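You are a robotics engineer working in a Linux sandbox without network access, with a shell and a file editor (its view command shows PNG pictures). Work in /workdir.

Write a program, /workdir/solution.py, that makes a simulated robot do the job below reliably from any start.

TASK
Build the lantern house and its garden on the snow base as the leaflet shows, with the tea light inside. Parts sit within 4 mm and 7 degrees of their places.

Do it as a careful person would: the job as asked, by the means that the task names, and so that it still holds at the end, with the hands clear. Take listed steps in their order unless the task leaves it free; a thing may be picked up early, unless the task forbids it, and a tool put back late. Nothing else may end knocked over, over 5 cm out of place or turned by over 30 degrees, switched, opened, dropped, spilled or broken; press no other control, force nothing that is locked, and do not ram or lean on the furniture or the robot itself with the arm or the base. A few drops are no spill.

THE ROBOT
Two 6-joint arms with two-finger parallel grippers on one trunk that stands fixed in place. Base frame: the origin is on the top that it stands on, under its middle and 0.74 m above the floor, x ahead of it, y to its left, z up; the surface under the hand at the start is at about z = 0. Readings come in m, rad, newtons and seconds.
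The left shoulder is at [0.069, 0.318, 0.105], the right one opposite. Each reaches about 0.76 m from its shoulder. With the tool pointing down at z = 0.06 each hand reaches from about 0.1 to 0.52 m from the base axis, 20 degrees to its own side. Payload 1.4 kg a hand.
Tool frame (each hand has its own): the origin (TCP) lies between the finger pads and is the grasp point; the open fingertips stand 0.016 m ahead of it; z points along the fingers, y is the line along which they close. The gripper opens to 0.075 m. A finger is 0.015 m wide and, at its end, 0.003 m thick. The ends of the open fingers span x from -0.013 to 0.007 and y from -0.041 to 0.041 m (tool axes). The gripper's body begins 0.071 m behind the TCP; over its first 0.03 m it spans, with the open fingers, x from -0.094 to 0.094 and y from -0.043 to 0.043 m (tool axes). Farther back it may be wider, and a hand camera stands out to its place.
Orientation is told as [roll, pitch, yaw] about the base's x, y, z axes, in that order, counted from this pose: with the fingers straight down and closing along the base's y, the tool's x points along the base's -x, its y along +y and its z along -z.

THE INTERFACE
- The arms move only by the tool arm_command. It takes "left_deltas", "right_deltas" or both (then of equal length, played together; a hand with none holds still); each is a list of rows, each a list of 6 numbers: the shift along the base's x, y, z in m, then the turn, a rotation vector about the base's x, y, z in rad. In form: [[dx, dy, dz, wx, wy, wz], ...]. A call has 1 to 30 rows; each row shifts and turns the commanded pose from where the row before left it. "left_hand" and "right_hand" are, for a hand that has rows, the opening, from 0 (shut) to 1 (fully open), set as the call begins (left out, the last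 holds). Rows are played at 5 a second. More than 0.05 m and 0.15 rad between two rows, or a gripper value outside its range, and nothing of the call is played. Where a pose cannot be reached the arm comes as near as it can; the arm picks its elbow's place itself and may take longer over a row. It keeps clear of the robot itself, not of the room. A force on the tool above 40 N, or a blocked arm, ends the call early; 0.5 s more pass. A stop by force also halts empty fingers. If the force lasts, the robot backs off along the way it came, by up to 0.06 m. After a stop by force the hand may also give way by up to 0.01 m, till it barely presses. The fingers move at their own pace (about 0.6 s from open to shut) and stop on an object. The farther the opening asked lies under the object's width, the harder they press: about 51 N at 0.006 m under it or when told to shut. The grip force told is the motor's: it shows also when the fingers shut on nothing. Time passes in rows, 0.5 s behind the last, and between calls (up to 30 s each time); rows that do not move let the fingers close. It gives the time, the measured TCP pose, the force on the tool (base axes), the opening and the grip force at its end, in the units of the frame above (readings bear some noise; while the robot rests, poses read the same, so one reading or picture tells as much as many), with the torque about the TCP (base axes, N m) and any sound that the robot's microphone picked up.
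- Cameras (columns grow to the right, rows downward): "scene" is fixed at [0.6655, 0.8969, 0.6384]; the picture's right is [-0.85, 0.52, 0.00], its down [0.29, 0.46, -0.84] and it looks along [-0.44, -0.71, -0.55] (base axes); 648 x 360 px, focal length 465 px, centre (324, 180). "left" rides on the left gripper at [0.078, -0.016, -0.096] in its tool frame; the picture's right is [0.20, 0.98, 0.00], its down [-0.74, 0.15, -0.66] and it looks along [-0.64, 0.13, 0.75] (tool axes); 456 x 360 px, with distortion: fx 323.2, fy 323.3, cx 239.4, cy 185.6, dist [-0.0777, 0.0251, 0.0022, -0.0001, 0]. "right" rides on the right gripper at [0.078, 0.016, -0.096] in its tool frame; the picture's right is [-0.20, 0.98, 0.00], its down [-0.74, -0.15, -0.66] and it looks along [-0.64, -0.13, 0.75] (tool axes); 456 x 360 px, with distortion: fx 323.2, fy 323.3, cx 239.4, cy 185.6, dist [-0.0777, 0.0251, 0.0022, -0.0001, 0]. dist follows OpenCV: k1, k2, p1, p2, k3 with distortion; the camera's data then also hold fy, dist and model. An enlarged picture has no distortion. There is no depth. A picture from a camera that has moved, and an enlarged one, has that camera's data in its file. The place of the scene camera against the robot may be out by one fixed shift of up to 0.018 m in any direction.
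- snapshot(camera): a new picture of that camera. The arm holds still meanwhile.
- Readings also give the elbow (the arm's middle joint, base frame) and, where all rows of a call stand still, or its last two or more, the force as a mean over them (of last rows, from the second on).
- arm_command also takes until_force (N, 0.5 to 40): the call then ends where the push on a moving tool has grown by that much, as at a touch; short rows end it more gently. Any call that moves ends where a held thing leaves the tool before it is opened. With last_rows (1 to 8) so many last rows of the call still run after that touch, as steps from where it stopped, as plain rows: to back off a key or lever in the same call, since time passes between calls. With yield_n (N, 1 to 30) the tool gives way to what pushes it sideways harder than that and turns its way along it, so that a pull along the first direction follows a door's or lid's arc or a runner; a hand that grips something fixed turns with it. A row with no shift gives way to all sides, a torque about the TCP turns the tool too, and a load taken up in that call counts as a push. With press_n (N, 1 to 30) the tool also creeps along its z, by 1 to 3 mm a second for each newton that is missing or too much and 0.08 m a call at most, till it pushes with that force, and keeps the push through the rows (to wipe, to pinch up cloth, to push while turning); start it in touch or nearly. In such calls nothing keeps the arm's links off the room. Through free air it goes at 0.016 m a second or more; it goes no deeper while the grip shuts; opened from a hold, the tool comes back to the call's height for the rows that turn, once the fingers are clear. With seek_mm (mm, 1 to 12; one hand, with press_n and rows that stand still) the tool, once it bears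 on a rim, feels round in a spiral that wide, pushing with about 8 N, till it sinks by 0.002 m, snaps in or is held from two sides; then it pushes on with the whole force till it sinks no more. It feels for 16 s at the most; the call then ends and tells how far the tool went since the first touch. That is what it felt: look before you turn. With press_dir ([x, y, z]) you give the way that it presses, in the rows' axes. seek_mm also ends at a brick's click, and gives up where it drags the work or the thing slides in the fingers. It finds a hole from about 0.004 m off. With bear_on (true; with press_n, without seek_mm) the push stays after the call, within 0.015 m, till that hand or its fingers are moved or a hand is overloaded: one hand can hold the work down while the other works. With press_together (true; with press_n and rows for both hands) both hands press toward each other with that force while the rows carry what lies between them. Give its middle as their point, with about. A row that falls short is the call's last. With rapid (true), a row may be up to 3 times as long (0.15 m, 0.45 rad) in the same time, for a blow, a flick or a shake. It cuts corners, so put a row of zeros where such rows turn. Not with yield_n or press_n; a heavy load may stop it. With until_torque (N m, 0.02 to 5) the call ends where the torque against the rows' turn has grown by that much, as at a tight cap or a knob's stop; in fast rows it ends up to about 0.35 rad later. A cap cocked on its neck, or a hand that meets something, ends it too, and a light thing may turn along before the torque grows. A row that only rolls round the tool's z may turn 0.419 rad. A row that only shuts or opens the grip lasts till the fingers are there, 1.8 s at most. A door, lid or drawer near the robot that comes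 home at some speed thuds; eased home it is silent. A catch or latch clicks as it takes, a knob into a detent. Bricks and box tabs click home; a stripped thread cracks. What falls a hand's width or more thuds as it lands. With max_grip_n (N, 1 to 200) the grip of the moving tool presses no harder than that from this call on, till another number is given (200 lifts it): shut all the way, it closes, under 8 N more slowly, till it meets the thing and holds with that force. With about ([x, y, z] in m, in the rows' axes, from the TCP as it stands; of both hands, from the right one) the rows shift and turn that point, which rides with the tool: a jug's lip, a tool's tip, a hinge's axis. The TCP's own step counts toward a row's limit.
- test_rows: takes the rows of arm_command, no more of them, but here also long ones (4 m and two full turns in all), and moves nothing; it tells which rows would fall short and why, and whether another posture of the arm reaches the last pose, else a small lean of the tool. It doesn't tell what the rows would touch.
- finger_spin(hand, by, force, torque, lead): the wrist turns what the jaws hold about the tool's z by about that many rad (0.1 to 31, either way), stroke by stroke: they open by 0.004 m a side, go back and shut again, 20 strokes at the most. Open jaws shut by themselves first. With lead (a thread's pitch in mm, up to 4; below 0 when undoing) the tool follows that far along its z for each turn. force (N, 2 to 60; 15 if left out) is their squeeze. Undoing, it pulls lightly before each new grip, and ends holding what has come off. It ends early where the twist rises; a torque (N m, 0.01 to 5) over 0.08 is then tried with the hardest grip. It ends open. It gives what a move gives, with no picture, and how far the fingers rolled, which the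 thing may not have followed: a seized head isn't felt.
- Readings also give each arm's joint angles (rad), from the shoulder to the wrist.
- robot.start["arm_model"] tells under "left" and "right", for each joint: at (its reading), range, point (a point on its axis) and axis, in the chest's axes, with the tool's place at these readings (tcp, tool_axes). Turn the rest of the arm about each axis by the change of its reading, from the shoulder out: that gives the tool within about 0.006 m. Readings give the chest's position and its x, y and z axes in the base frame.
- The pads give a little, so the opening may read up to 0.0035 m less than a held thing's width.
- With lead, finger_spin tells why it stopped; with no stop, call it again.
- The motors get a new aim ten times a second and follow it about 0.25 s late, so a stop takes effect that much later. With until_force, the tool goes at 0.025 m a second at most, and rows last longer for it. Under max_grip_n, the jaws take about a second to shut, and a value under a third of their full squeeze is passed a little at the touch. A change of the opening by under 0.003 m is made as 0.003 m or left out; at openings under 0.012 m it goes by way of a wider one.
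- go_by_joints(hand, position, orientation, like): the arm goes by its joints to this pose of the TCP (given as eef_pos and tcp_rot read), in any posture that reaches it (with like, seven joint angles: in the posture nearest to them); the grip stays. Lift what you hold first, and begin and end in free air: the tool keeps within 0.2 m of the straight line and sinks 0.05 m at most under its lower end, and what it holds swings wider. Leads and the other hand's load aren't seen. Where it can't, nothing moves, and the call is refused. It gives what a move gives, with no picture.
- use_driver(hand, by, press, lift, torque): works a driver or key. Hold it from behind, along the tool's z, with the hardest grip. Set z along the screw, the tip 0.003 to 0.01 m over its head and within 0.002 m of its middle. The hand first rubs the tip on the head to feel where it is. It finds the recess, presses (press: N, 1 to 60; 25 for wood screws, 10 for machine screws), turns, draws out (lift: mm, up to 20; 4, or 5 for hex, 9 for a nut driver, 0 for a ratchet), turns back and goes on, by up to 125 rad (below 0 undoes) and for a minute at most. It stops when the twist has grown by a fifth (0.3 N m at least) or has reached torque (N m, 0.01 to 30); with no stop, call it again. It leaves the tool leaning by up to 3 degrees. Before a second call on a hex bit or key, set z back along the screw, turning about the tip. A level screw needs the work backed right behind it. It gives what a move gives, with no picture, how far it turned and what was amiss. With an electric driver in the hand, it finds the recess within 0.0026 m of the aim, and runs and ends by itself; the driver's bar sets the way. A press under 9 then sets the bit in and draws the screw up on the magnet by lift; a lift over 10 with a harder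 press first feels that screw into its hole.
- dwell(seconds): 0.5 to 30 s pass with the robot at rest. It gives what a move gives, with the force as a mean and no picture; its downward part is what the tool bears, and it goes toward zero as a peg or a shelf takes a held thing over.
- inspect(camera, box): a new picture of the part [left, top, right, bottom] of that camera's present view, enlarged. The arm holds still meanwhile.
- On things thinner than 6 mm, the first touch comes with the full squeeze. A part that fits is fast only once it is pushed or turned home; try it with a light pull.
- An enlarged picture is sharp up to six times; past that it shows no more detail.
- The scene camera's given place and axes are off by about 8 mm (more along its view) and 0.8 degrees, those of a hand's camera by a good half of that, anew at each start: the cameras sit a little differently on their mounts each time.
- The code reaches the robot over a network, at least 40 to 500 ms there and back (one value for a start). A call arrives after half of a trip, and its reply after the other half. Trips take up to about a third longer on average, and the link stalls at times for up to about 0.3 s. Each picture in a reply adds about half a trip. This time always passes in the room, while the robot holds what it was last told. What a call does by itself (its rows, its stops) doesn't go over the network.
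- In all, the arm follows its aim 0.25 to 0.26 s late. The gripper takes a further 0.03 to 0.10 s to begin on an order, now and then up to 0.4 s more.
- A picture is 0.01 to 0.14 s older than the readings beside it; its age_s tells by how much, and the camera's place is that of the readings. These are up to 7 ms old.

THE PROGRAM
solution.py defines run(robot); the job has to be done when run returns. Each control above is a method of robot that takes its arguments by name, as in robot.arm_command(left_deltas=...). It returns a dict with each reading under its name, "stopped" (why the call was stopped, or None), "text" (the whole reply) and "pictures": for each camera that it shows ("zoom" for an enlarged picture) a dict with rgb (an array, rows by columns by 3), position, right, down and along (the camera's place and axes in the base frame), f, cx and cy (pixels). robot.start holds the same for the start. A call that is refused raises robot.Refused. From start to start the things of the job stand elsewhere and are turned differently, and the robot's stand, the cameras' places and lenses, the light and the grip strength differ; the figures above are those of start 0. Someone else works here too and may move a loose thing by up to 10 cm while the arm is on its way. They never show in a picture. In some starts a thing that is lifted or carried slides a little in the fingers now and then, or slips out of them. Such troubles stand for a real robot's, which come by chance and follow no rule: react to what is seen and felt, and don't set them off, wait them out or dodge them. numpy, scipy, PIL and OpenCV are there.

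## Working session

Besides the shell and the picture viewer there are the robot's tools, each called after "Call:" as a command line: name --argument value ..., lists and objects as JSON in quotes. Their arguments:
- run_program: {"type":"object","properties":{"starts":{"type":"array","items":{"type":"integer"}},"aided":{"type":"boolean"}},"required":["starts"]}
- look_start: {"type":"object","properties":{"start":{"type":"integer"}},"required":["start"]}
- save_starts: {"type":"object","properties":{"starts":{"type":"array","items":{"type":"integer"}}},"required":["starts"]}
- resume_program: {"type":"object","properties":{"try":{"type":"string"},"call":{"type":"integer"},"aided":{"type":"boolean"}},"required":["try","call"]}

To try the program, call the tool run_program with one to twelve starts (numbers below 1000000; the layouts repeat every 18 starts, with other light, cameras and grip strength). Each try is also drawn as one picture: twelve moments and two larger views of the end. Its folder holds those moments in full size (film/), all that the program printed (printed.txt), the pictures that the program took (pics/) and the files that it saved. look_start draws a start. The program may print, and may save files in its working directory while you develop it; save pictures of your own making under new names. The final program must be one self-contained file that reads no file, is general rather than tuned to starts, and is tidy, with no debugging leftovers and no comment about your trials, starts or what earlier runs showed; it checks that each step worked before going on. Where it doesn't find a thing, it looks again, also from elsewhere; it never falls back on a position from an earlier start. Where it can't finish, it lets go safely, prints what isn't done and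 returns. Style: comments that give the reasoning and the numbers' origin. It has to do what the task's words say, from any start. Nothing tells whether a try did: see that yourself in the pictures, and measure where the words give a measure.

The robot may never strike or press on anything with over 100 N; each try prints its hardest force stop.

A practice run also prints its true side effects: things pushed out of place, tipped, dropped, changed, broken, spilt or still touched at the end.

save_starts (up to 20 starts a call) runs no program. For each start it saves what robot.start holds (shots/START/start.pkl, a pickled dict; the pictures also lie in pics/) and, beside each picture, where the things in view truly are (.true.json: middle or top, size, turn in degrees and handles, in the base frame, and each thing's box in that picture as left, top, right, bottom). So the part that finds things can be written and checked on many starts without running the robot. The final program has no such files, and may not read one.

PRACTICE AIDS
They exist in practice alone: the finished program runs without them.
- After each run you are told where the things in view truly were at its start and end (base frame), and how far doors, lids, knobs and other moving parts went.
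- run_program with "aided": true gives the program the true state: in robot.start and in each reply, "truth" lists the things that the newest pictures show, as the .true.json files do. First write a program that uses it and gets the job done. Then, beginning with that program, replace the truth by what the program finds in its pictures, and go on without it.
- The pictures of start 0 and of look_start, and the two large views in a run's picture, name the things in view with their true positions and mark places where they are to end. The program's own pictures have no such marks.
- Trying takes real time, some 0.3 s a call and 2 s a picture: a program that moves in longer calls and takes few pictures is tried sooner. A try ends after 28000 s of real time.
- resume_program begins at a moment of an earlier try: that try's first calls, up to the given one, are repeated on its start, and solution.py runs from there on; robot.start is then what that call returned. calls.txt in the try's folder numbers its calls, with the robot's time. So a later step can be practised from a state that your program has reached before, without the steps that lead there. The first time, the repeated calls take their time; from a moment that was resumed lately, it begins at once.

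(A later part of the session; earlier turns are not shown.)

```bash
cd /workdir; cat src/e_vision.py src/f_arm.py
```

```text
# ---------------------------------------------------------------- pictures

FAINT_EDGE = 0.03                                        # change of colour a pixel, against the colour, of a faint edge
SHADE = np.float32([1, -0.04, 0.07])
EDGE_NOISE = 1.0                                         # pixels; generous, as neighbouring edge points err alike


def likeness(tones, paint, upward=0.0):
    """How well (0 to 1) each tone agrees with a paint, or with its own row of paints.

    The less a face points upward, the darker it may be; shade is warm, as it is lit by the oak top.
    """
    paint = np.asarray(paint, np.float32)
    miss = tones - paint[..., :3]
    shade = np.clip(-miss[..., 0], 0, 1 - 0.7 * np.float32(upward))
    miss = (miss + shade[..., None] * SHADE) / paint[..., [3, 4, 4]]
    return np.exp(-dot(miss, miss) / 4)


def sample(image, pixels, outside=None):
    """The image's values at pixels (... x 2) that need not be whole."""
    flat = np.reshape(pixels, (-1, 2))
    grid = np.zeros((len(flat) // 512 + 1, 512, 2), np.float32)
    grid.reshape(-1, 2)[:len(flat)] = flat
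    values = cv2.remap(image, grid, None, cv2.INTER_LINEAR, borderValue=outside or 0,
                       borderMode=cv2.BORDER_REPLICATE if outside is None else cv2.BORDER_CONSTANT)
    return values.reshape((-1,) + image.shape[2:])[:len(flat)].reshape(np.shape(pixels)[:-1] + image.shape[2:])


class Lens:
    def __init__(self, data):
        self.focal = np.array([data["f"], data.get("fy") or data["f"]])
        self.centre = np.array([data["cx"], data["cy"]])
        self.distortion = np.zeros(5) if data.get("dist") is None else np.array(data["dist"])
        self.size = np.array(np.shape(data["rgb"])[1::-1])

    def bend(self, xy):
        k1, k2, p1, p2, _ = self.distortion
        x, y = xy[..., 0], xy[..., 1]
        r2 = x * x + y * y
        grow = 1 + k1 * r2 + k2 * r2 * r2
        return np.stack([x * grow + 2 * p1 * x * y + p2 * (r2 + 2 * x * x), y * grow + p1 * (r2 + 2 * y * y) + 2 * p2 * x * y], -1)

    def pixels(self, seen):
        """Pixels of points given in the camera's frame."""
        return self.bend(np.clip(seen[..., :2] / np.maximum(seen[..., 2:], MM), -3, 3)) * self.focal + self.centre

    def rays(self, pixels):
        xy = bent = (pixels - self.centre) / self.focal
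        for _ in range(3):
            xy = xy + bent - self.bend(xy)
        return np.insert(xy, 2, 1, -1)

    def cover(self, lumps, grow):
        """A mask of the convex lumps with these corners (camera frame), grown by some pixels."""
        mask = np.zeros(self.size[::-1], np.uint8)
        for corners in lumps:
            corners = corners[corners[:, 2] > 0.01]
            if len(corners):
                cv2.fillConvexPoly(mask, cv2.convexHull(np.round(self.pixels(corners)).astype(np.int32)), 1)
        return cv2.dilate(mask, np.ones((2 * grow + 1,) * 2, np.uint8)).astype(np.float32)


class Picture:
    """`pose` is the camera's; `blind` marks the pixels of the own gripper and `known` those that need no explaining."""

    def __init__(self, data, pose):
        self.lens, self.pose = Lens(data), pose
        self.rgb = np.asarray(data["rgb"], np.float32)
        logs = np.log(self.rgb / self.white() + 0.06).astype(np.float32)
        self.tones = np.dstack([logs.mean(-1), logs[..., 0] - logs[..., 1], logs[..., 2] - logs[..., 1]])
        self.blind = np.zeros(self.rgb.shape[:2], np.float32)
        self.table = likeness(self.tones, OAK, 1)
        self.known = self.table.copy()

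    def white(self):
        """Exposure and colour cast change from picture to picture; the oak top, or else the lightest spot, tells them."""
        colours = self.rgb[::3, ::3].reshape(-1, 3) + 1
        red, blue = np.log(colours[:, 0] / colours[:, 1]), np.log(colours[:, 2] / colours[:, 1])
        oak = (np.abs(red - blue - 0.55) < 0.2) & (np.abs(red - 0.17) < 0.12) & (colours[:, 1] > 40)
        return np.median(colours[oak], 0) / [0.63, 0.52, 0.39] if oak.mean() > 0.03 else np.percentile(colours, 97, 0)

    def pixels(self, points):
        return self.lens.pixels((points - place_of(self.pose)) @ self.pose[:3, :3])

    def on_level(self, pixels, height):
        """Where the rays through these pixels reach the given height."""
        ray = self.lens.rays(pixels) @ self.pose[:3, :3].T
        return place_of(self.pose) + ray * ((height - self.pose[2, 3]) / np.minimum(ray[..., 2], -0.05))[..., None]

    def shows(self, pixels):
        return sample(self.blind, pixels, outside=1) < 0.01

    def explain(self, lumps, paints=None):
        """Mark the pixels that these convex lumps cover as known, so that a search is not drawn to them.

        With paints, pixels of other colours stay unexplained: they belong to something in front."""
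        at = np.nonzero(self.lens.cover([apply(inv(self.pose), lump) for lump in lumps], 2))
        like = 1 if paints is None else 2 * np.max([likeness(self.tones[at], paint) for paint in paints], 0)
        self.known[at] = np.maximum(self.known[at], np.minimum(like, 1))

    def news(self, pixels, paints):
        """How much these pixels speak for something of these paints that is not yet known."""
        return likeness(sample(self.tones, pixels), paints) * (1 - sample(self.known, pixels, outside=1))


# ---------------------------------------------------------------- fitting a body's edges into pictures

def outward(rows, eye):
    """The direction across each edge, square to the line of sight, that leads out of the body."""
    point, direction, _, _, out = rows.transpose(1, 0, 2)
    across = unit(np.cross(direction, point - eye))
    return across * np.where(dot(across, out) < 0, -1, 1)[:, None]


class Outline:
    """The edges of a body that a picture should show, and where along each one's normal the picture has an edge."""

    def __init__(self, picture, body, T, obstacles, reach):
        eye = place_of(inv(T) @ picture.pose)
        point, _, face_a, face_b, _ = body.edges.transpose(1, 0, 2)
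        front_a, front_b = (dot(eye - point, face) > 0 for face in (face_a, face_b))
        crease = front_a & front_b & (dot(face_a, face_b) < 0.5)
        wanted = face_b.any(1) | (reach <= 6 or not body.solids)       # marks lie too close together for a wide look
        k = np.nonzero(((front_a != front_b) | crease) & wanted)[0]
        k = k[picture.shows(picture.pixels(apply(T, point[k])))]
        lifted = apply(T, point[k] + 0.7 * MM * unit(face_a[k] + face_b[k]))
        k = k[~hidden(place_of(picture.pose), lifted, [(body, T, 0), *obstacles])]
        rows = carried(T, body.edges[k])
        out = outward(rows, place_of(picture.pose))
        a_within = np.where(crease[k], dot(rows[:, 2] - rows[:, 3], out) < 0, front_a[k])
        self.picture, self.points, self.paints, self.creases = picture, point[k], body.edge_paint[k], crease[k]
        self.upward = np.where(a_within[:, None], rows[:, 2:4, 2], rows[:, 3:1:-1, 2])
        self.pixels, self.normals = picture.pixels(rows[:, 0]), unit((out @ picture.pose[:3, :3])[:, :2])
        self.targets, self.plain = self.find(reach)

    def find(self, reach):
        """The likeliest edge within `reach` pixels of each point, and how plain it is (0 to 1)."""
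        steps = np.arange(-2 * reach - 6, 2 * reach + 7) / 2
        pixels = self.pixels[:, None] + steps[:, None] * self.normals[:, None]
        sideways = self.normals[:, None, ::-1] * [1, -1]
        colours = sum(sample(self.picture.rgb, pixels + s * sideways) for s in (-1, 0, 1)) / 3
        smooth = colours[:, :-2] + 2 * colours[:, 1:-1] + colours[:, 2:]
        slope = norm(smooth[:, 2:] - smooth[:, :-2])[:, 3:-3] / 4
        middle, before, after = slope[:, 1:-1], slope[:, :-2], slope[:, 2:]
        contrast = middle / (norm(colours[:, :-12] + colours[:, 12:]) / 2 + 30)
        tones, seen = sample(self.picture.tones, pixels), self.picture.shows(pixels)
        inner, outer = (likeness(tones, self.paints[:, None], self.upward[:, n, None]) for n in (0, 1))
        inner, outer = np.maximum(inner[:, :-12], inner[:, 2:-10]), outer[:, 12:]
        plain = contrast ** 2 / (contrast ** 2 + FAINT_EDGE ** 2) * (0.1 + 0.9 * inner)
        plain *= (middle >= before) & (middle > after) & seen[:, 2:-10] & seen[:, 10:-2]
        beyond = np.where(self.creases[:, None], 0.2 + outer, 1 - 0.6 * outer)
        best = (plain * beyond * contrast ** 0.3 * np.exp(-(steps[6:-6] / reach) ** 2)).argmax(1)
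        at = np.arange(len(best)), best
        peak = np.clip((after - before)[at] / np.maximum(2 * middle - before - after, 1e-6)[at] / 4, -0.25, 0.25)
        return self.pixels + (steps[6:-6][best] + peak)[:, None] * self.normals, plain[at]

    def linearise(self, T, frame):
        """How each edge's miss (pixels) changes with a small step of the pose T in `frame`, and the miss itself."""
        points = apply(T, self.points)
        seen = apply(inv(self.picture.pose), points)
        pull = np.c_[self.normals, -dot(self.normals, seen[:, :2]) / seen[:, 2]] * self.picture.lens.focal[0] / seen[:, 2:]
        pull = pull @ (inv(self.picture.pose) @ frame)[:3, :3]
        return np.c_[pull, np.cross(apply(inv(frame), points), pull)], dot(self.targets - self.picture.pixels(points), self.normals)


class Fit:
    """A pose fitted to edges: of the `expected` edge points, a number (`count`) or share (`support`) were met."""

    def __init__(self, body, T, pictures, doubt, frame=None, reaches=(6, 4, 3, 2, 2), obstacles=(), start=None):
        """T is the pose expected, to within `doubt`: three shifts and three turns about the axes of `frame`."""
        prior = np.diag(np.asarray(doubt, float) ** -2)
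        frame = pose(p=apply(T, body.middle[None])[0]) if frame is None else frame
        self.pose = T if start is None else start
        for reach in reaches:
            self.outlines = [Outline(picture, body, self.pose, obstacles, reach) for picture in pictures]
            plain = np.concatenate([o.plain for o in self.outlines])
            for scale in reach * np.array([0.6, 0.35, 0.25, 0.25]):
                A, miss = (np.concatenate(x) for x in zip(*(o.linearise(self.pose, frame) for o in self.outlines)))
                weight = plain / (1 + (miss / scale) ** 2) ** 2 / EDGE_NOISE ** 2
                strayed = step_between(np.eye(4), inv(frame) @ self.pose @ inv(T) @ frame)
                self.information = (A.T * weight) @ A
                step = np.linalg.solve(self.information + prior, (A.T * weight) @ miss - prior @ strayed)
                self.pose = frame @ stepped(np.eye(4), step) @ inv(frame) @ self.pose
        met = ((plain > 0.3) & (np.abs(miss) < 1))[~np.concatenate([o.creases for o in self.outlines])]
        self.expected, self.count, self.support = len(met), met.sum(), met.sum() / (len(met) + 5)

    def merit(self):
        return self.count * self.support


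# ---------------------------------------------------------------- searching pictures for a body

def agreement(pictures, body, poses, depth):
    """For each pose, how far the pictures show the body's paints up to `depth` inside its outline and not outside."""
    total, weight = np.zeros(len(poses)), np.zeros(len(poses))
    point, _, face_a, face_b, _ = body.sketch.transpose(1, 0, 2)
    depths = depth * (0.618 * np.arange(len(point)) % 1)
    for picture in pictures:
        seen = inv(picture.pose) @ poses
        middle = apply(seen, body.middle[None])[:, 0]
        bound = picture.lens.size / 2 + picture.lens.focal * body.radius / np.maximum(middle[:, 2:], 0.05) / 2
        near = np.nonzero((np.abs(picture.lens.pixels(middle) - picture.lens.size / 2) < bound).all(1))[0]
        eye = place_of(inv(seen[near]))
        front_a, front_b = (eye @ face.T > dot(point, face) for face in (face_a, face_b))
        k, j = np.nonzero(front_a != front_b)
        out = outward(body.sketch[j], eye[k]) * (depths[j] + 1.5 * norm(point[j] - eye[k]) / picture.lens.focal[0])[:, None]
        R, p = seen[near, :3, :3][k], seen[near, :3, 3][k]
        inner, outer = (picture.lens.pixels(np.einsum("nij,nj->ni", R, point[j] + s * out) + p) for s in (-1, 1))
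        share = picture.shows(inner) / np.bincount(k)[k]
        value = picture.news(inner, body.sketch_paint[j]) * (1 - 0.95 * picture.news(outer, body.sketch_paint[j]))
        total[near] += np.bincount(k, share * value, len(near))
        weight[near] += np.bincount(k, share, len(near))
    return total / (weight + 0.5)


def guesses(pictures, body, rests, count):
    """Resting poses that lay a random point of the body's skin on a random pixel of that paint."""
    poses = []
    paints, which = np.unique(body.skin_paint, axis=0, return_inverse=True)
    for n, paint in enumerate(paints):
        pixels = [np.stack(combinations(*(np.arange(1, size, 2) for size in p.lens.size)), 1) for p in pictures]
        odds = [p.news(at, paint) ** 3 * p.shows(at) for p, at in zip(pictures, pixels)]
        for picture, at, chance in zip(pictures, pixels, odds):
            share = int(count / len(paints) * np.sqrt(chance.sum()) / (sum(np.sqrt(x.sum()) for x in odds) + 1))
            if share:
                T = turn(2, RANDOM.uniform(0, 2 * np.pi, share)) @ RANDOM.choice(rests, share)
                point = apply(T, RANDOM.choice(body.skin[which == n, :1], share))[:, 0]
                ground = picture.on_level(RANDOM.choice(at, share, p=chance / chance.sum()), point[:, 2])
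                poses.append(pose(p=(ground - point) * [1, 1, 0]) @ T)
    return np.vstack(poses + [np.zeros((0, 4, 4))])


def refine(pictures, thing, poses, possible, loose=0.0, keep=4):
    """The best few distinct poses, with their agreement, after shaking the guesses about less and less.

    They stay on their level unless `loose` (rad) allows for cameras that point otherwise than thought.
    """
    body = thing.body
    marks = body.middle + body.radius * np.eye(3)
    for size, count in ((0.3, 48), (0.2, 32), (0.13, 20), (0.08, 12), (0.05, 8), (0.03, 6), (0.015, keep)):
        poses = poses[possible(poses)]
        value = agreement(pictures, body, poses, max(size, 0.1) * body.radius)
        order = np.argsort(-value)[:1000]
        places, best = apply(poses, marks), []
        while len(order) and len(best) < count:
            best.append(order[0])
            twins = apply(poses[order[0]] @ thing.guises, marks)
            order = order[norm(places[order, None] - twins).max(2).min(1) > 0.5 * body.radius]
        poses, value = poses[best], value[best]
        if count == keep or not len(poses):
            return poses, value
        poses = np.repeat(poses, 900 // count, 0)
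        shake = RANDOM.normal(size=(len(poses), 6)) * size * RANDOM.uniform(0.1, 1, (len(poses), 1))
        shake[::900 // count] = 0
        shake *= [body.radius, body.radius, 5 * loose * body.radius, 5 * loose, 5 * loose, 1]
        poses = stepped(poses @ pose(p=body.middle), shake) @ pose(p=-body.middle)


# ---------------------------------------------------------------- an arm as it truly stands
# The motors read each joint a few degrees off, shoulder and elbow sag with reach, and the camera sits a little off
# its mount. These fourteen errors are fitted to pictures of the fingers and of the base.

USUAL_ERRORS = np.r_[np.zeros(6), 0.04, 0.03, np.zeros(6)]
ERROR_SPREAD = np.r_[[2.2 * DEG] * 6, 0.015, 0.015, [4 * MM] * 3, [0.4 * DEG] * 3]
PLAY = np.r_[[0.6 * MM] * 3, [0.15 * DEG] * 3]           # what such a fit leaves unexplained at the camera


def camera_pose(data):
    return pose(rot(rotvec(np.stack([data["right"], data["down"], data["along"]], 1))), data["position"])


def joint_errors(errors, q):
    """True joint angles less their readings."""
    elbow, wrist = (x[..., None] for x in hand_reach(q))
    return errors[:6] + (elbow + wrist) * errors[6] * np.eye(6)[1] + wrist * errors[7] * np.eye(6)[2]


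class Sighting:
    """Where a camera saw the base from joint readings q or, without q, its own fingers."""

    def __init__(self, arm, picture, fit, q=None):
        self.arm, self.q, self.seen = arm, q, inv(picture.pose) @ fit.pose
        play = np.diag(PLAY ** 2) * (0.01 if q is None else 1)
        spread = np.linalg.inv(fit.information + np.diag(ERROR_SPREAD[8:] ** -2) / 100) + play
        self.weight = np.linalg.inv(np.linalg.cholesky(spread))

    def miss(self, errors, base):
        mount = self.arm.nominal_mount @ stepped(np.eye(4), errors[8:])
        tool = base if self.q is None else forward(self.arm.hand, self.q + joint_errors(errors, self.q))
        return self.weight @ step_between(np.eye(4), inv(tool @ mount) @ base @ inv(self.seen))


def calibrate(arms, sightings, base):
    """Fit the arms' errors to the sightings. Gives the pose of the base, which lies flat on the table."""
    def misses(x):
        errors = {arm: USUAL_ERRORS + ERROR_SPREAD * e for arm, e in zip(arms, x[3:].reshape(len(arms), -1))}
        T = standing(x[0] / 100, x[1] / 100, 0, x[2] / 30)
        each = [s.miss(errors[s.arm], T) for s in sightings]
        return np.concatenate([x[3:]] + [miss / (1 + miss @ miss / 40) ** 0.25 for miss in each])

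    first = np.r_[100 * base[:2, 3], 30 * yaw_of(base), *[(arm.errors - USUAL_ERRORS) / ERROR_SPREAD for arm in arms]]
    x = least_squares(misses, first, xtol=1e-4, ftol=1e-4).x
    for arm, e in zip(arms, x[3:].reshape(len(arms), -1)):
        arm.errors = USUAL_ERRORS + ERROR_SPREAD * e
    return standing(x[0] / 100, x[1] / 100, 0, x[2] / 30)


def rocking(poses, point, angles):
    """The tool pose(s), rocked about one point of the tool by these angles (mrad) in ever other directions.

    Friction holds each joint up to 6 mrad short of its command. Rocking keeps all of them moving, and as it dies away
    it leaves them about in the middle of that band."""
    phases = 2.4 * np.arange(len(angles))
    turns = np.array(angles)[:, None] / 1000 * np.stack([np.cos(phases), np.sin(phases), 0.6 * np.cos(1.3 * phases)], 1)
    return stepped(poses @ pose(p=point), np.c_[0 * turns, turns]) @ pose(p=-point)


class Trouble(Exception):
    """A step did not work out."""


class Arm:
    """One arm. Poses and joint angles are the true ones, as far as they are known, unless they are called readings."""

    def __init__(self, robot, hand):
        self.robot, self.hand = robot, hand
        self.errors, self.doubt = USUAL_ERRORS, 0.025     # doubt: how far the hand may be from where it is thought
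        self.load, self.load_width = None, 0
        self.read(robot.start)
        self.command, self.trim = self.reading, np.zeros(6)
        self.lens = Lens(robot.start["pictures"][hand])
        self.nominal_mount = inv(self.reading) @ camera_pose(robot.start["pictures"][hand])

    def read(self, reply):
        R = Rotation.from_euler("xyz", reply[self.hand + "_tcp_rot"]).as_matrix()
        self.reading = pose(R, reply[self.hand + "_eef_pos"]) @ FINGERS_DOWN
        self.gap, self.force = reply[self.hand + "_finger_gap"], np.array(reply[self.hand + "_wrist_force"])

    def joints_at(self, reading):
        q = inverse(self.hand, reading)[0]
        return q + joint_errors(self.errors, q)

    def readings_of(self, q):
        return q - joint_errors(self.errors, q - joint_errors(self.errors, q))

    @property
    def q(self):
        return self.joints_at(self.reading)

    @property
    def pose(self):
        return forward(self.hand, self.q)

    @property
    def mount(self):
        return self.nominal_mount @ stepped(np.eye(4), self.errors[8:])

    def reach(self, T):
        """Joint angles for tool poses, and how far they stay from their ends, be it truly or as read."""
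        q, room = inverse(self.hand, T)
        return q, np.minimum(room, joint_room(self.readings_of(q)))

    def send(self, commands, **options):
        """Play the commanded poses, which are readings. The robot takes rows to four decimals, so each row makes up for
        the rounding of the one before."""
        for first in range(0, len(commands), 30):
            rows = []
            for command in commands[first:first + 30]:
                rows.append(step_between(self.command, command).round(4).tolist())
                self.command = stepped(self.command, rows[-1])
            reply = self.robot.arm_command(**{self.hand + "_deltas": rows}, **options)
            self.read(reply)
            short = [text for text in reply["text"].splitlines() if "out of reach" in text]
            if reply["stopped"] or short:
                self.command = self.reading
                raise Trouble(f"the {self.hand} arm stopped: {reply['stopped'] or short[0]}")

    def play(self, path, rest=1):
        """Go through the joint angles, one row for each, and stand still for `rest` rows."""
        commands = forward(self.hand, self.readings_of(np.array([*path] + [path[-1]] * rest)))
        self.trim = np.zeros(6)
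        self.send([*line(self.command, commands[0], 0.045, 0.14), *commands[1:]])

    def aim(self, T):
        """The reading(s) at which the tool has pose(s) T."""
        return forward(self.hand, self.readings_of(inverse(self.hand, T)[0]))

    def follow(self, poses, stride=0.008):
        """Move the tool straight to the first of the poses, and on through the others, one row for each."""
        commands = stepped(self.aim(np.array(poses)), self.trim)
        self.send([*line(self.command, commands[0], stride, 5 * stride), *commands[1:]])

    def settle(self, T, point, within):
        """Ask again, allowing for what is missing, till this point of the tool is where it should be. Gives the miss.

        The hand sags by 3 mm at most; with twice that, something is in its way."""
        for _ in range(4):
            self.follow(rocking(T, point, (18, 15, 12, 9, 6, 3, 0, 0)))
            miss = norm(apply(T, point[None]) - apply(self.pose, point[None]))[0]
            if not within < miss < 6 * MM:
                break
            self.trim += 0.7 * step_between(self.reading, self.aim(T))
        return miss

    def downward(self, point):
        """How the command has to move, for each metre that it sinks, so that this point of the tool pushes straight down.

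        The three big joints are equally stiff springs (80 N m a radian), and they give more readily one way than another."""
        levers = (apply(forward(self.hand, self.q + 1e-4 * np.eye(6)[:3]), point[None]) - apply(self.pose, point[None]))[:, 0]
        give = levers[:, 2] @ levers
        return -give / give[2]

    def set_gap(self, gap, rows=2):
        self.send([self.command] * rows, **{self.hand + "_hand": float(np.clip(gap / FULL_GAP, 0, 1))})

    def blind(self, gap):
        """The pixels that the gripper covers."""
        return self.lens.cover([apply(inv(self.mount), lump) for lump in gripper_lumps(gap)], 2)

    def look(self):
        shot = Shot(self, self.robot.snapshot(camera=self.hand)["pictures"][self.hand])
        self.reading = shot.reading
        return shot

    def cargo(self):
        return self.load and (self.load.body, self.load.on_host)

    def holds(self, width):
        """The pads give by up to 3.5 mm."""
        return max(width - 5 * MM, 0.7 * MM) < self.gap < width + 3 * MM

    def balls(self, q, gap, load=None):
        """Centres and radii of the balls of the links, then the gripper, then a load: (body, pose in the tool)."""
        in_tool = tool_balls(self.hand, gap)
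        if load:
            skin = load[0].skin[::len(load[0].skin) // 250 + 1, 0]
            in_tool = np.vstack([in_tool, np.insert(apply(load[1], skin), 3, 0, 1)])
        groups = LINK_BALLS + (in_tool,)
        centres = [apply(T, balls[:, :3]) for T, balls in zip(link_frames(self.hand, q), groups)]
        return np.concatenate(centres, -2), np.concatenate([balls[:, 3] for balls in groups])

    def lumps(self):
        centres, radii = self.balls(self.q, self.gap)
        cube = np.stack(combinations(*[[-0.8, 0.8]] * 3), 1)
        return list(centres[:LINK_COUNT, None] + radii[:LINK_COUNT, None, None] * cube)

    def as_obstacles(self, margin):
        centres, radii = self.balls(self.q, self.gap)
        return [(Balls(centres[k], radii[k]), np.eye(4), margin) for k in (slice(LINK_COUNT), slice(LINK_COUNT, None))]


class Shot(Picture):
    """A picture from a hand's camera."""

    def __init__(self, arm, data):
        super().__init__(data, None)
        self.arm, self.gap = arm, arm.gap
        self.reading = camera_pose(data) @ inv(arm.nominal_mount)
        self.locate()

    def locate(self):
        self.q = self.arm.joints_at(self.reading)
        self.pose = forward(self.arm.hand, self.q) @ self.arm.mount
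        self.blind = self.arm.blind(self.gap)

    def sight_fingers(self):
        """The camera may sit up to 9 mm off, which is more than a finger's thickness, so the fit starts from many places."""
        fingers, tool = finger_lines(self.gap), forward(self.arm.hand, self.q)
        self.blind = 0 * self.blind
        starts = self.pose @ shift(*combinations(*[np.linspace(-7, 7, 5) * MM] * 2)) @ inv(self.pose) @ tool
        fits = [Fit(fingers, tool, [self], ERROR_SPREAD[8:], self.pose, (10, 8, 5, 3, 3), start=T) for T in starts]
        fit = max(fits, key=lambda fit: fit.count)
        return [Sighting(self.arm, self, fit)] if fit.support > 0.4 else []
```

```bash
cd /workdir; cat src/g_plan.py src/h_scene.py src/i_grasp.py
```

```text
# ---------------------------------------------------------------- keeping clear

CEILING = 0.125                                          # no loose thing is taller, so a hand above it is safe from moved ones
TRAVEL_GAP = 0.02
JOINT_LEVER = np.array([0.35, 0.4, 0.3, 0.2, 0.18, 0.1])  # about how far the hand moves with a radian of each joint
FOOT = Body(block(72, 200, 12), rod(45, 0, 150))
MAST = Body(rod(50, 0, 90), rod(42, 0, 700, at=spot(0, 0, 60) @ turn(1, -0.29)))
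WALL = Body(block(2400, 400, 1200))
STAND = Body(block(420, 190, 50))
# The cameras cannot look behind the robot, where walls and shelves may stand; the arms stay out of there.
UNSEEN = [(WALL, spot(-430, 0, 0, 90), 0)] + [(WALL, spot(x, s * y, 0), 0) for s in (1, -1) for x, y in ((-1250, 630), (0, 960))]


def foot_pose(hand):
    return pose(p=arm_foot(hand) * [1, 1, 0])


def gaps(arm, q, obstacles, gap, load=None):
    """For each posture, the least gap to the table, the obstacles and the arm's own links, and its lowest height."""
    centres, radii = arm.balls(q, gap, load)
    low = (centres[..., 2] - radii)[:, 2:].min(1)         # the first two balls belong to the shoulder
    hand, hand_radii = centres[:, LINK_COUNT - 3:], radii[LINK_COUNT - 3:]
    result = [clearance(centres, radii, obstacles), clearance(hand, hand_radii, [(FOOT, foot_pose(arm.hand), 0)])]
    upper = apply(inv(link_frames(arm.hand, q)[0]), hand)
    upper[..., 2] -= np.clip(upper[..., 2], 0, UPPER_ARM)
    return np.min(result + [(norm(upper) - hand_radii).min(1) - 0.05, low + 5 * MM], 0), low


def dense(corners, spacing=0.006):
    """Postures close together on the straight lines between these."""
    lengths = np.r_[0, np.cumsum(norm(np.diff(corners, axis=0) * JOINT_LEVER))]
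    at = np.linspace(0, lengths[-1], int(lengths[-1] / spacing) + 2)
    return np.stack([np.interp(at, lengths, joint) for joint in np.transpose(corners)], 1)


def paced(hand, path, strides=0.04):
    """Rows along a dense path that move the hand by `strides` at most, and less at its start and end."""
    T = forward(hand, path)
    steps = step_between(T[:-1], T[1:])
    lengths = np.maximum(norm(steps[:, :3]), 0.3 * norm(steps[:, 3:])) + 1e-9
    gone = np.cumsum(lengths)
    strides = np.minimum(strides, 0.008 + 0.5 * np.minimum(gone, gone[-1] - gone))
    rows = np.r_[0, np.cumsum(lengths / strides)]
    at = np.linspace(0, rows[-1], int(rows[-1]) + 2)[1:]
    return np.stack([np.interp(at, rows, joint) for joint in path.T], 1)


def lifted(arm, q, count):
    """Postures above this one. The wrist cannot point straight down high up, so they also lean outward and draw in."""
    T = forward(arm.hand, q)
    out = unit((place_of(T) - arm_foot(arm.hand)) * [1, 1, 0])
    rise, lean, draw = RANDOM.uniform([0.015, -0.3, -0.3], [0.2, 1, 1], (count, 3)).T
    lean, draw = (np.maximum(x, 0)[:, None] * rise[:, None] for x in (lean, draw))
    q, room = arm.reach(stepped(T, np.c_[rise[:, None] * EZ - draw * out, 5 * lean * np.cross(out, EZ)]))
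    return q[room > 0.03]


def route(arm, start, goal, obstacles, gap, load=None):
    """Rows of joint angles from start to goal, or None. Away from both ends they keep a wide gap and stay high."""
    ends = np.array([start, goal])
    end_poses, (end_gaps, end_lows) = forward(arm.hand, ends), gaps(arm, ends, obstacles, gap, load)
    least_room = min(0.03, joint_room(ends).min() - 0.01)

    def leeway(q):
        """The gap at each posture, or -1 where it is too small or the hand too low."""
        apart = step_between(end_poses[:, None], forward(arm.hand, q))
        turned_by = 0.05 * norm(apart[..., 3:])
        needed = (end_gaps[:, None] - 2 * MM + 0.1 * (norm(apart[..., :3]) + turned_by)).min(0)
        floor = (end_lows[:, None] - 0.012 + 1.2 * norm(apart[..., :2]) + turned_by).min(0)
        have, low = gaps(arm, q, obstacles, gap, load)
        free = (have >= np.minimum(needed, TRAVEL_GAP)) & (low >= np.minimum(floor, CEILING)) & (joint_room(q) > least_room)
        return np.where(free, np.maximum(have, 0), -1)

    for spread in (0.1, 0.3, 0.6):
        above = np.vstack([ends, lifted(arm, start, 50), lifted(arm, goal, 50)])
        a, b = RANDOM.choice(above, (2, 100))
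        nodes = np.vstack([above[2:], a + RANDOM.random((100, 1)) * (b - a) + RANDOM.normal(0, spread, (100, 6))])
        nodes = np.vstack([ends, nodes[leeway(nodes) >= 0]])
        lengths, checked = cdist(nodes * JOINT_LEVER, nodes * JOINT_LEVER) + 0.01, set()
        for _ in range(150):
            following = dijkstra(lengths, indices=1, return_predecessors=True)[1]
            chain = [0]
            while following[chain[-1]] >= 0:
                chain.append(following[chain[-1]])
            if chain[-1] != 1:
                break
            for i, j in zip(chain, chain[1:]):
                if (i, j) not in checked and leeway(dense(nodes[[i, j]], 0.012)).min() < 0:
                    lengths[i, j] = lengths[j, i] = np.inf
                    lengths[[i, j]] *= 1.03                  # other ways through these two are less likely to be free too
                    lengths[:, [i, j]] *= 1.03
                    break
                checked.add((i, j))
            else:
                path = dense(nodes[chain])
                return paced(arm.hand, path, np.clip(1.2 * leeway(path)[1:], 0.01, 0.04))


# ---------------------------------------------------------------- where to look from

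def views(arm, points, obstacles, distances, gap, load=None, count=3000):
    """Free postures above the ceiling that look at some of the points, and which points each of them shows."""
    azimuth, roll, tilt, distance, offset = RANDOM.uniform([0, 0, 0, distances[0], 0], [2 * np.pi, 2 * np.pi, 1, distances[1], 0.3], (count, 5)).T
    cameras = (pose(p=RANDOM.choice(points, count)) @ turn(2, azimuth) @ turn(1, np.pi - tilt) @ turn(2, roll)
               @ shift(z=-distance) @ turn(0, -offset))
    q, room = arm.reach(cameras @ inv(arm.mount))
    q, cameras = q[room > 0.1][:500], cameras[room > 0.1][:500]
    have, low = gaps(arm, q, obstacles, gap, load)
    free = (have > TRAVEL_GAP) & (low > CEILING + arm.doubt)
    q, seen = q[free], apply(inv(cameras[free]), points)
    margin = cv2.dilate(np.pad(arm.blind(gap)[1:-1, 1:-1], 1, constant_values=1), np.ones((21, 21), np.uint8))
    return q, (sample(margin, arm.lens.pixels(seen), outside=1) < 0.01) & (norm(seen) < 1.5 * distances[1])


# ---------------------------------------------------------------- finding the things

# Joint angles after the first. Surveying, the camera looks down from 0.49 m and the hand stays within 0.21 m of the foot.
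SURVEYING = [-0.70, 1.62, 1.44, 1.05, 1.85]
PARKED = [-0.25, 0.75, 0.35, 1.57, 0.0]
SWEEP_END, SWEEP_STEP = 40 * DEG, 35 * DEG
# Big and plain things come first, so that they are not mistaken for the small ones.
SEARCH_ORDER = ("base", "rack", "garden block", "roof", "red gable", "left wall", "right wall", "white gable", "tall tree",
                "small tree", "tea light", "snowman", "chimney", "star", "fence", "hat")


class Scene:
    """What is known of the table, and the looks that find it out."""

    def __init__(self, robot):
        self.arms = [Arm(robot, hand) for hand in HANDS]
        self.things = kit()
        self.base, self.leaflet = self.things["base"], self.things["leaflet"]
        self.shots, self.sightings = [], []
        self.parking = {arm: np.r_[max(arm.q[0], 0), PARKED] for arm in self.arms}
        for arm in self.arms:
            self.sightings += Shot(arm, robot.start["pictures"][arm.hand]).sight_fingers()

    def other(self, arm):
        return self.arms[arm is self.arms[0]]

    def bodies(self, but=()):
        return [(t.body, t.pose, 0) for t in self.things.values() if t.placed and t not in but]

    def borne(self, thing):
        """What the thing bears, and where each is in its frame."""
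        direct = {t: t.on_host for t in self.things.values() if t.host is thing}
        return {**direct, **{top: T @ on for t, T in direct.items() for top, on in self.borne(t).items()}}

    def whole(self, thing, parts):
        """The shape of the thing with these of the parts that it bears."""
        pieces = [piece for t, T in self.borne(thing).items() if t in parts for piece in t.body.pieces_at(T)]
        return Body(*thing.body.pieces, *pieces) if pieces else thing.body

    def obstacles(self, arm, but=()):
        """Everything that this arm must keep clear of. The room's wall is right behind the leaflet."""
        other = self.other(arm)
        fixed = [(MAST, np.eye(4), 0), (FOOT, foot_pose(other.hand), 0), *UNSEEN, *other.as_obstacles(0.015)]
        if self.leaflet.found:
            fixed.append((WALL, self.leaflet.pose @ spot(0, 290, 0), 0))
        return [(body, T, margin + arm.doubt) for body, T, margin in fixed + self.bodies([arm.load, *but])]

    def travel(self, arm, goal, but=(), rest=1):
        rows = route(arm, arm.q, goal, self.obstacles(arm, but), arm.gap, arm.cargo())
        if rows is None:
            raise Trouble(f"the {arm.hand} arm finds no free way")
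        arm.play(rows, rest)

    def park(self, arm):
        if np.abs(arm.q - self.parking[arm]).max() > 0.15:
            self.travel(arm, self.parking[arm], rest=0)

    def look(self, arm):
        shot = arm.look()
        fixed = [(MAST, np.eye(4))] + [(FOOT, foot_pose(hand)) for hand in HANDS]
        lumps = [apply(T, lump) for body, T in fixed for lump in body.lumps]
        shot.robot_lumps = lumps + arm.lumps() + self.other(arm).lumps()
        self.shots.append(shot)
        return shot

    def look_from(self, arm, postures, rest=2):
        """Take a picture from the first of these postures that the arm can get to."""
        self.park(self.other(arm))
        for q in postures[:3]:
            try:
                self.travel(arm, q, rest=rest)
                return self.look(arm)
            except Trouble:
                pass

    def first_sweep(self):
        """Nothing is known yet, so each arm draws in over its foot and only turns from there towards the middle."""
        for arm in self.arms:
            q = arm.q
            rise = inverse(arm.hand, stepped(arm.pose, np.r_[0.03 * EZ, turn(2, -SIDE[arm.hand] * q[0])[:3, :3] @ EY * -0.12]))[0]
            arm.play(paced(arm.hand, dense([q, rise, [q[0], -0.5, 1.6, 1.3, *q[4:]], [q[0], *SURVEYING]])))
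        for arm in self.arms:
            start = arm.q[0]
            for swing in np.linspace(start, SWEEP_END, int(np.ceil((SWEEP_END - start) / SWEEP_STEP)) + 1):
                arm.play(paced(arm.hand, dense([arm.q, [swing, *SURVEYING]])), rest=2)
                self.look(arm)
            arm.play(paced(arm.hand, dense([arm.q, [self.parking[arm][0], *SURVEYING], self.parking[arm]])), rest=0)

    def within_reach(self, poses):
        x, y, z = place_of(poses).T
        return (x > -0.15) & (np.hypot(x - arm_foot("left")[0], np.maximum(np.abs(y) - arm_foot("left")[1], 0)) < 0.68)

    def sight_base(self, shot):
        """Find the base in one picture, however the camera may point, and keep what that tells about the arm."""
        def possible(T):
            near = norm(place_of(T) - place_of(self.base.pose)) < 0.12 if self.base.found else self.within_reach(T)
            return near & (np.abs(T[:, 2, 3]) < 0.06) & (tilt_of(T) < 0.15)

        poses = refine([shot], self.base, guesses([shot], self.base.body, self.base.rests, 3000), possible, 0.07, 3)[0]
        starts = [T @ guise for T in poses for guise in self.base.guises] + [self.base.pose] * self.base.found
        fits = [Fit(self.base.body, T, [shot], [0.03] * 3 + [0.1] * 3, shot.pose, (16, 10, 7, 6, 4, 3, 2)) for T in starts]
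        fit = max(fits, key=Fit.merit, default=None)
        if fit and fit.support > 0.75 and fit.count > 170:
            self.sightings.append(Sighting(shot.arm, shot, fit, inverse(shot.arm.hand, shot.reading)[0]))
            self.base.pose = calibrate(self.arms, self.sightings, self.base.pose if self.base.found else fit.pose)
            for each in self.shots:
                each.locate()

    def sighted(self, arm):
        return [s.q for s in self.sightings if s.arm is arm and s.q is not None]

    def calibrate_arm(self, arm, wanted=4):
        """Look at the base from postures that differ as much as may be."""
        wanted += len(self.sighted(arm))
        for _ in range(8):
            points = apply(self.base.pose, self.base.body.skin[self.base.body.skin[:, 1, 2] > 0.5, 0][::3])
            q, shown = views(arm, points, self.obstacles(arm), (0.22, 0.55), arm.gap, count=20000)
            novelty = cdist(q, np.reshape(self.sighted(arm) + [arm.q], (-1, 6))).min(1)
            shot = self.look_from(arm, q[np.argsort(-np.minimum(shown.mean(1), 0.7) * 6 - np.minimum(novelty, 2))])
            if shot:
                self.sight_base(shot)
            if len(self.sighted(arm)) >= wanted:
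                arm.doubt = 0
                return

    def search(self, thing, shots, near=None):
        """The likeliest pose of a thing that rests on the table, with what it bears, and how well the pictures bear it out."""
        def possible(T):
            return self.within_reach(T) if near is None else norm((place_of(T) - place_of(near))[:, :2]) < thing.body.radius + 0.03

        borne = self.borne(thing)
        for shot in shots:
            shot.known = shot.table.copy()
            shot.explain(shot.robot_lumps, (BLACK, SLATE, WHITE))
            for t in self.things.values():
                if t.found and t is not thing and t not in borne:
                    shot.explain([apply(t.pose, lump) for lump in t.body.lumps], None if t.printed else t.body.paints)
        sought = Thing(thing.name, self.whole(thing, borne), guises=2) if borne else thing
        poses = refine(shots, sought, guesses(shots, sought.body, sought.rests, 3000), possible, keep=3)[0]
        if len(sought.guises) == 2 > len(sought.turns):
            poses = (poses[:2, None] @ sought.guises).reshape(-1, 4, 4)
        best = None, 0
        for T in poses:
            fit = Fit(sought.body, T, shots, [0.02, 0.02, 0.002, 0.01, 0.01, 0.2], reaches=(8, 6, 4, 3), obstacles=self.bodies([thing, *borne]))
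            score = fit.support * agreement(shots, sought.body, fit.pose[None], 0.1 * sought.body.radius)[0]
            if score > best[1]:
                best = fit.pose, score
        return best

    def look_at(self, thing, T, arms=None, towards=None, side=np.zeros(3)):
        """A close, slanting picture of the thing if it has pose T.

        If it may be, it is taken from the thing's given side, and by a short way from the posture `towards`."""
        points = apply(T, thing.body.skin[::len(thing.body.skin) // 40 + 1, 0])
        distances = np.array([0.17, 0.27]) + 1.3 * thing.body.radius
        options = []
        for arm in arms or self.arms:
            q, shown = views(arm, points, self.obstacles(arm), distances, arm.gap, arm.cargo(), count=8000)
            eyes = place_of(forward(arm.hand, q) @ arm.mount)
            for k, eye in enumerate(eyes):
                shown[k] &= ~hidden(eye, points, self.bodies([thing, *self.borne(thing), arm.load]))
            way = norm((q - (arm.q if towards is None else towards)) * JOINT_LEVER)
            sight = unit(eyes - points.mean(0))
            prices = way + 2 * np.abs(sight[:, 2] - 0.8) - 2 * shown.mean(1) - 2 * sight @ T[:3, :3] @ side + bool(arm.load)
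            options += [(price, arm, posture) for price, posture in zip(prices, q)]
        for _, arm, posture in sorted(options, key=lambda option: option[0])[:4]:
            shot = self.look_from(arm, [posture])
            if shot:
                return shot

    def find(self, thing, first):
        """Search the pictures from number `first` on, and make sure of the best guess from near by."""
        T, score = self.search(thing, self.shots[first:])
        shot = score > 0.02 and self.look_at(thing, T)
        if shot:
            T0, s0 = T, score
            T, score = self.search(thing, [shot], T)
            print("find", thing.name, round(s0, 2), round(score, 2), T is not None and (place_of(T) - place_of(T0)).round(3))
            if score > 0.12:
                thing.put(None, T)
        return thing.found

    def missing(self):
        return [thing for thing in map(self.things.get, SEARCH_ORDER) if thing.root is thing and not thing.found]

    def take_stock(self, first):
        """Find all that is missing, in the pictures from number `first` on and in as many more as it takes."""
        for thing in self.missing():
            shot = thing.placed and self.look_at(thing, thing.pose)
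            if shot and self.track(thing, shot, [3, 3, 1.5, 0.3, 0.3, 1], [12, 12, 2, 0.5, 0.5, 8], least=0.6):
                thing.lost = False
        for attempt in range(16):
            missing = self.missing()
            if not missing:
                return
            if not any([self.find(thing, first) for thing in missing]):
                points = self.table_points()
                if missing[0].placed:
                    points = points[norm((points - place_of(missing[0].pose))[:, :2]) < 0.15 + 0.05 * attempt]
                self.look_around(points, self.shots[first:])
        raise Trouble(f"the {missing[0].name} is nowhere to be seen")

    def survey(self):
        self.first_sweep()
        for shot in self.shots:
            self.sight_base(shot)
        if not self.base.found:
            raise Trouble("the base is nowhere to be seen")
        self.leaflet.pose = self.search(self.leaflet, [shot for shot in self.shots if self.sighted(shot.arm)])[0]
        for arm in self.arms:
            self.calibrate_arm(arm)
        self.take_stock(0)

    def track(self, thing, shot, usual, most, frame=None, least=0.4):
        """Fit a thing, with the plates in its slots, near where it is thought to be. Tells whether it is there, or None if too
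        little of it is in view to say.

        It is off by about `usual` unless the picture is clearly explained better with `most`. Both are mm and degrees,
        about the thing's foot unless a frame is given."""
        frame = pose(p=place_of(thing.pose)) if frame is None else frame
        plates = [t for t in self.borne(thing) if t.name in SLOTS]
        body, others = self.whole(thing, plates), self.bodies([thing, *plates])
        best = None
        for doubt, count in ((usual, 3), (most, 9)):
            doubt = np.array(doubt) * np.repeat([MM, DEG], 3)
            starts = frame @ stepped(np.eye(4), doubt * RANDOM.normal(size=(count, 6))) @ inv(frame) @ thing.pose
            fit = max((Fit(body, thing.pose, [shot], doubt, frame, (8, 6, 4, 3, 2), others, T) for T in (thing.pose, *starts)), key=Fit.merit)
            if best is None or fit.merit() > 1.2 * best.merit():
                best, wide = fit, best is not None
            if best.support > 0.75:
                break
        fit = best
        d = step_between(np.eye(4), inv(frame) @ fit.pose @ inv(thing.pose) @ frame)
        print("   track", thing.name, "WIDE" * wide, round(fit.support, 2), fit.count, (d[:3] / MM).round(1), (d[3:] / DEG).round(1))
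        shot.fits = getattr(shot, "fits", []) + [(t.name, fit.pose @ T, fit.support) for t, T in {thing: np.eye(4), **{t: t.on_host for t in plates}}.items()]
        if best.expected < 30:
            return None
        if best.support > least:
            thing.pose = best.pose
        return bool(best.support > least)

    def table_points(self):
        """Places on the table, within reach, where a loose thing could stand. The leaflet's stand begins at its foot."""
        x, y = combinations(np.arange(-0.1, 0.72, 0.03), np.arange(-0.69, 0.7, 0.03))
        points = np.stack([x, y, 0.02 + 0 * x], 1)
        taken = UNSEEN + [(WALL, self.leaflet.pose @ spot(0, y, 0), 0) for y in (290, 600)] + [(MAST, np.eye(4), 0)]
        taken += [(STAND, self.leaflet.pose, 0)] + [(FOOT, foot_pose(hand), 0) for hand in HANDS]
        return points[self.within_reach(pose(p=points)) & (clearance(points[:, None], np.zeros(1), taken) > 0.01)]

    def look_around(self, points, shots, distances=(0.3, 0.45)):
        """Take the picture that shows most of those points that the shots show least.

        A point that proved to be hidden is wanted less too, as it may be hidden from everywhere."""
        wanted = np.ones(len(points))
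        for shot in shots:
            eye = place_of(shot.pose)
            covered = hidden(eye, points + 0.01 * EZ, self.bodies() + [(MAST, np.eye(4), 0)])
            wanted *= 1 - shot.shows(shot.pixels(points)) * np.clip(1.8 - 2.4 * norm(points - eye), 0, 0.9) * (1 - 0.4 * covered)
        options = []
        for arm in self.arms:
            q, shown = views(arm, points, self.obstacles(arm), distances, arm.gap, arm.cargo(), count=10000)
            gain = (shown @ wanted) * (1 if self.shots[-1].arm is arm else 0.8)
            if len(q) and not arm.doubt:
                options.append((gain.max(), arm, q[np.argsort(-gain)]))
        for _, arm, postures in sorted(options, key=lambda option: -option[0]):
            shot = self.look_from(arm, postures)
            if shot:
                return shot


# ---------------------------------------------------------------- how to hold a part

LEANS = np.arange(-100, 101, 5) * DEG                    # about the closing line; below 0 the camera sinks
SPARE = 0.012                                            # the fingers open this much wider than the part
BACK = 0.05                                              # the hand comes in, and leaves, along the fingers from this far
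LIFT, HOVER = 0.013, 0.028                               # over its seat, a part is clear of it; and it is carried


def shortfall(value, least, enough):
    """A price that is nil from `enough` on, 1 at `least` and endless below."""
    return np.where(value < least, np.inf, np.clip((enough - value) / (enough - least), 0, 1) ** 2)


def eased(arm, tools, most):
    """These poses, leant outward by up to `most` where the wrist would otherwise be near its stop."""
    axis = np.cross(unit((place_of(tools) - arm_foot(arm.hand)) * [1, 1, 0]), EZ)
    options = np.stack([stepped(tools, np.concatenate([0 * axis, share * most * axis], -1)) for share in (0, 0.3, 0.6, 1)])
    best = np.minimum(arm.reach(options)[1], 0.15).argmax(0)
    return np.take_along_axis(options, np.array(best)[None, ..., None, None], 0)[0]


def backed(arm, tools, share=1.0):
    return eased(arm, tools @ shift(z=-share * BACK), share * 0.25)


def raised(arm, tools, aside=np.zeros(3)):
    return eased(arm, pose(p=aside + HOVER * EZ) @ tools, 0.1)


class Holds:
    """The ways in which an arm can hold a thing: tool poses in the thing's frame, by grip and lean, and by turn."""

    def __init__(self, arm, thing, obstacles):
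        self.arm, self.thing, self.obstacles, self.known = arm, thing, obstacles, {}
        frames, self.widths, tips, price = (np.repeat(x, len(LEANS), 0) for x in zip(*thing.grips))
        leans = np.tile(LEANS, len(thing.grips))
        self.tools = thing.guises @ (frames @ turn(1, leans) @ FINGERS_DOWN @ pose(p=tips[:, None] * EZ - FINGERTIP))[:, None]
        self.prices = np.zeros(self.tools.shape[:2])
        for k, width in enumerate(self.widths):
            balls = tool_balls(arm.hand, width + 2 * MM)
            free = clearance(apply(self.tools[k], balls[:, :3]), balls[:, 3], [(thing.body, np.eye(4), 0)])
            foot = place_of(inv(self.tools[k, 0] @ arm.mount))
            self.prices[k] = price[k] + shortfall(free, 0.3 * MM, 0.6 * MM) + (np.arctan2(norm(foot[:2]), foot[2]) / 0.5) ** 2

    def prices_at(self, T, aside=np.zeros(3)):
        return station_prices(self.arm, self.thing, T, T @ self.tools, self.widths, self.prices, self.obstacles, aside)

    def leaving(self, seat):
        """The price of leaving the thing on the seat with each hold, in the best of its turns."""
        if seat not in self.known:
            prices = self.prices_at(seat.pose, seat.aside)
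            self.known[seat] = np.min([np.roll(prices, k, 1) + price for k, price in enumerate(turning_prices(self.thing, seat))], 0)
        return self.known[seat]


def station_prices(arm, thing, T, tools, widths, prices, obstacles, aside):
    """Add to these prices what it costs to take the thing from pose T with each tool pose, or to leave it there."""
    reach = norm((place_of(tools) - arm_foot(arm.hand))[..., :2])
    prices = prices + (np.pi - tilt_of(tools)) ** 2 + (reach / 0.55) ** 4
    rooms, free = np.ones_like(prices), np.ones_like(prices)
    itself = [(thing.body, T, -4 * MM)]
    for way, more in ((lambda x: x, []), (lambda x: shift(z=LIFT) @ x, []), (lambda x: raised(arm, x, aside), []),
                      (lambda x: backed(arm, x, 0.5), itself), (lambda x: backed(arm, x), itself)):
        for width in np.unique(widths):
            k = np.nonzero(np.isfinite(prices) & (rooms > 0.04) & (free > 2 * MM) & (widths == width)[:, None])
            if len(k[0]):
                q, room = arm.reach(way(tools[k]))
                rooms[k] = np.minimum(rooms[k], room)
                free[k] = np.minimum(free[k], np.minimum(*gaps(arm, q, obstacles + more, width + SPARE)))
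    return prices + 3 * shortfall(rooms, 0.04, 0.3) + 4 * shortfall(free, 2 * MM, 0.01)


def turning_prices(thing, seat):
    """What it costs to leave a thing on the seat in each of its guises: one that looks the wrong way is taken once more."""
    angle = np.abs(yaw_of(thing.guises))
    return np.where(angle > 1e-3, 8 + 3 * angle, 0) * (thing.has_face and seat is thing.home)
```

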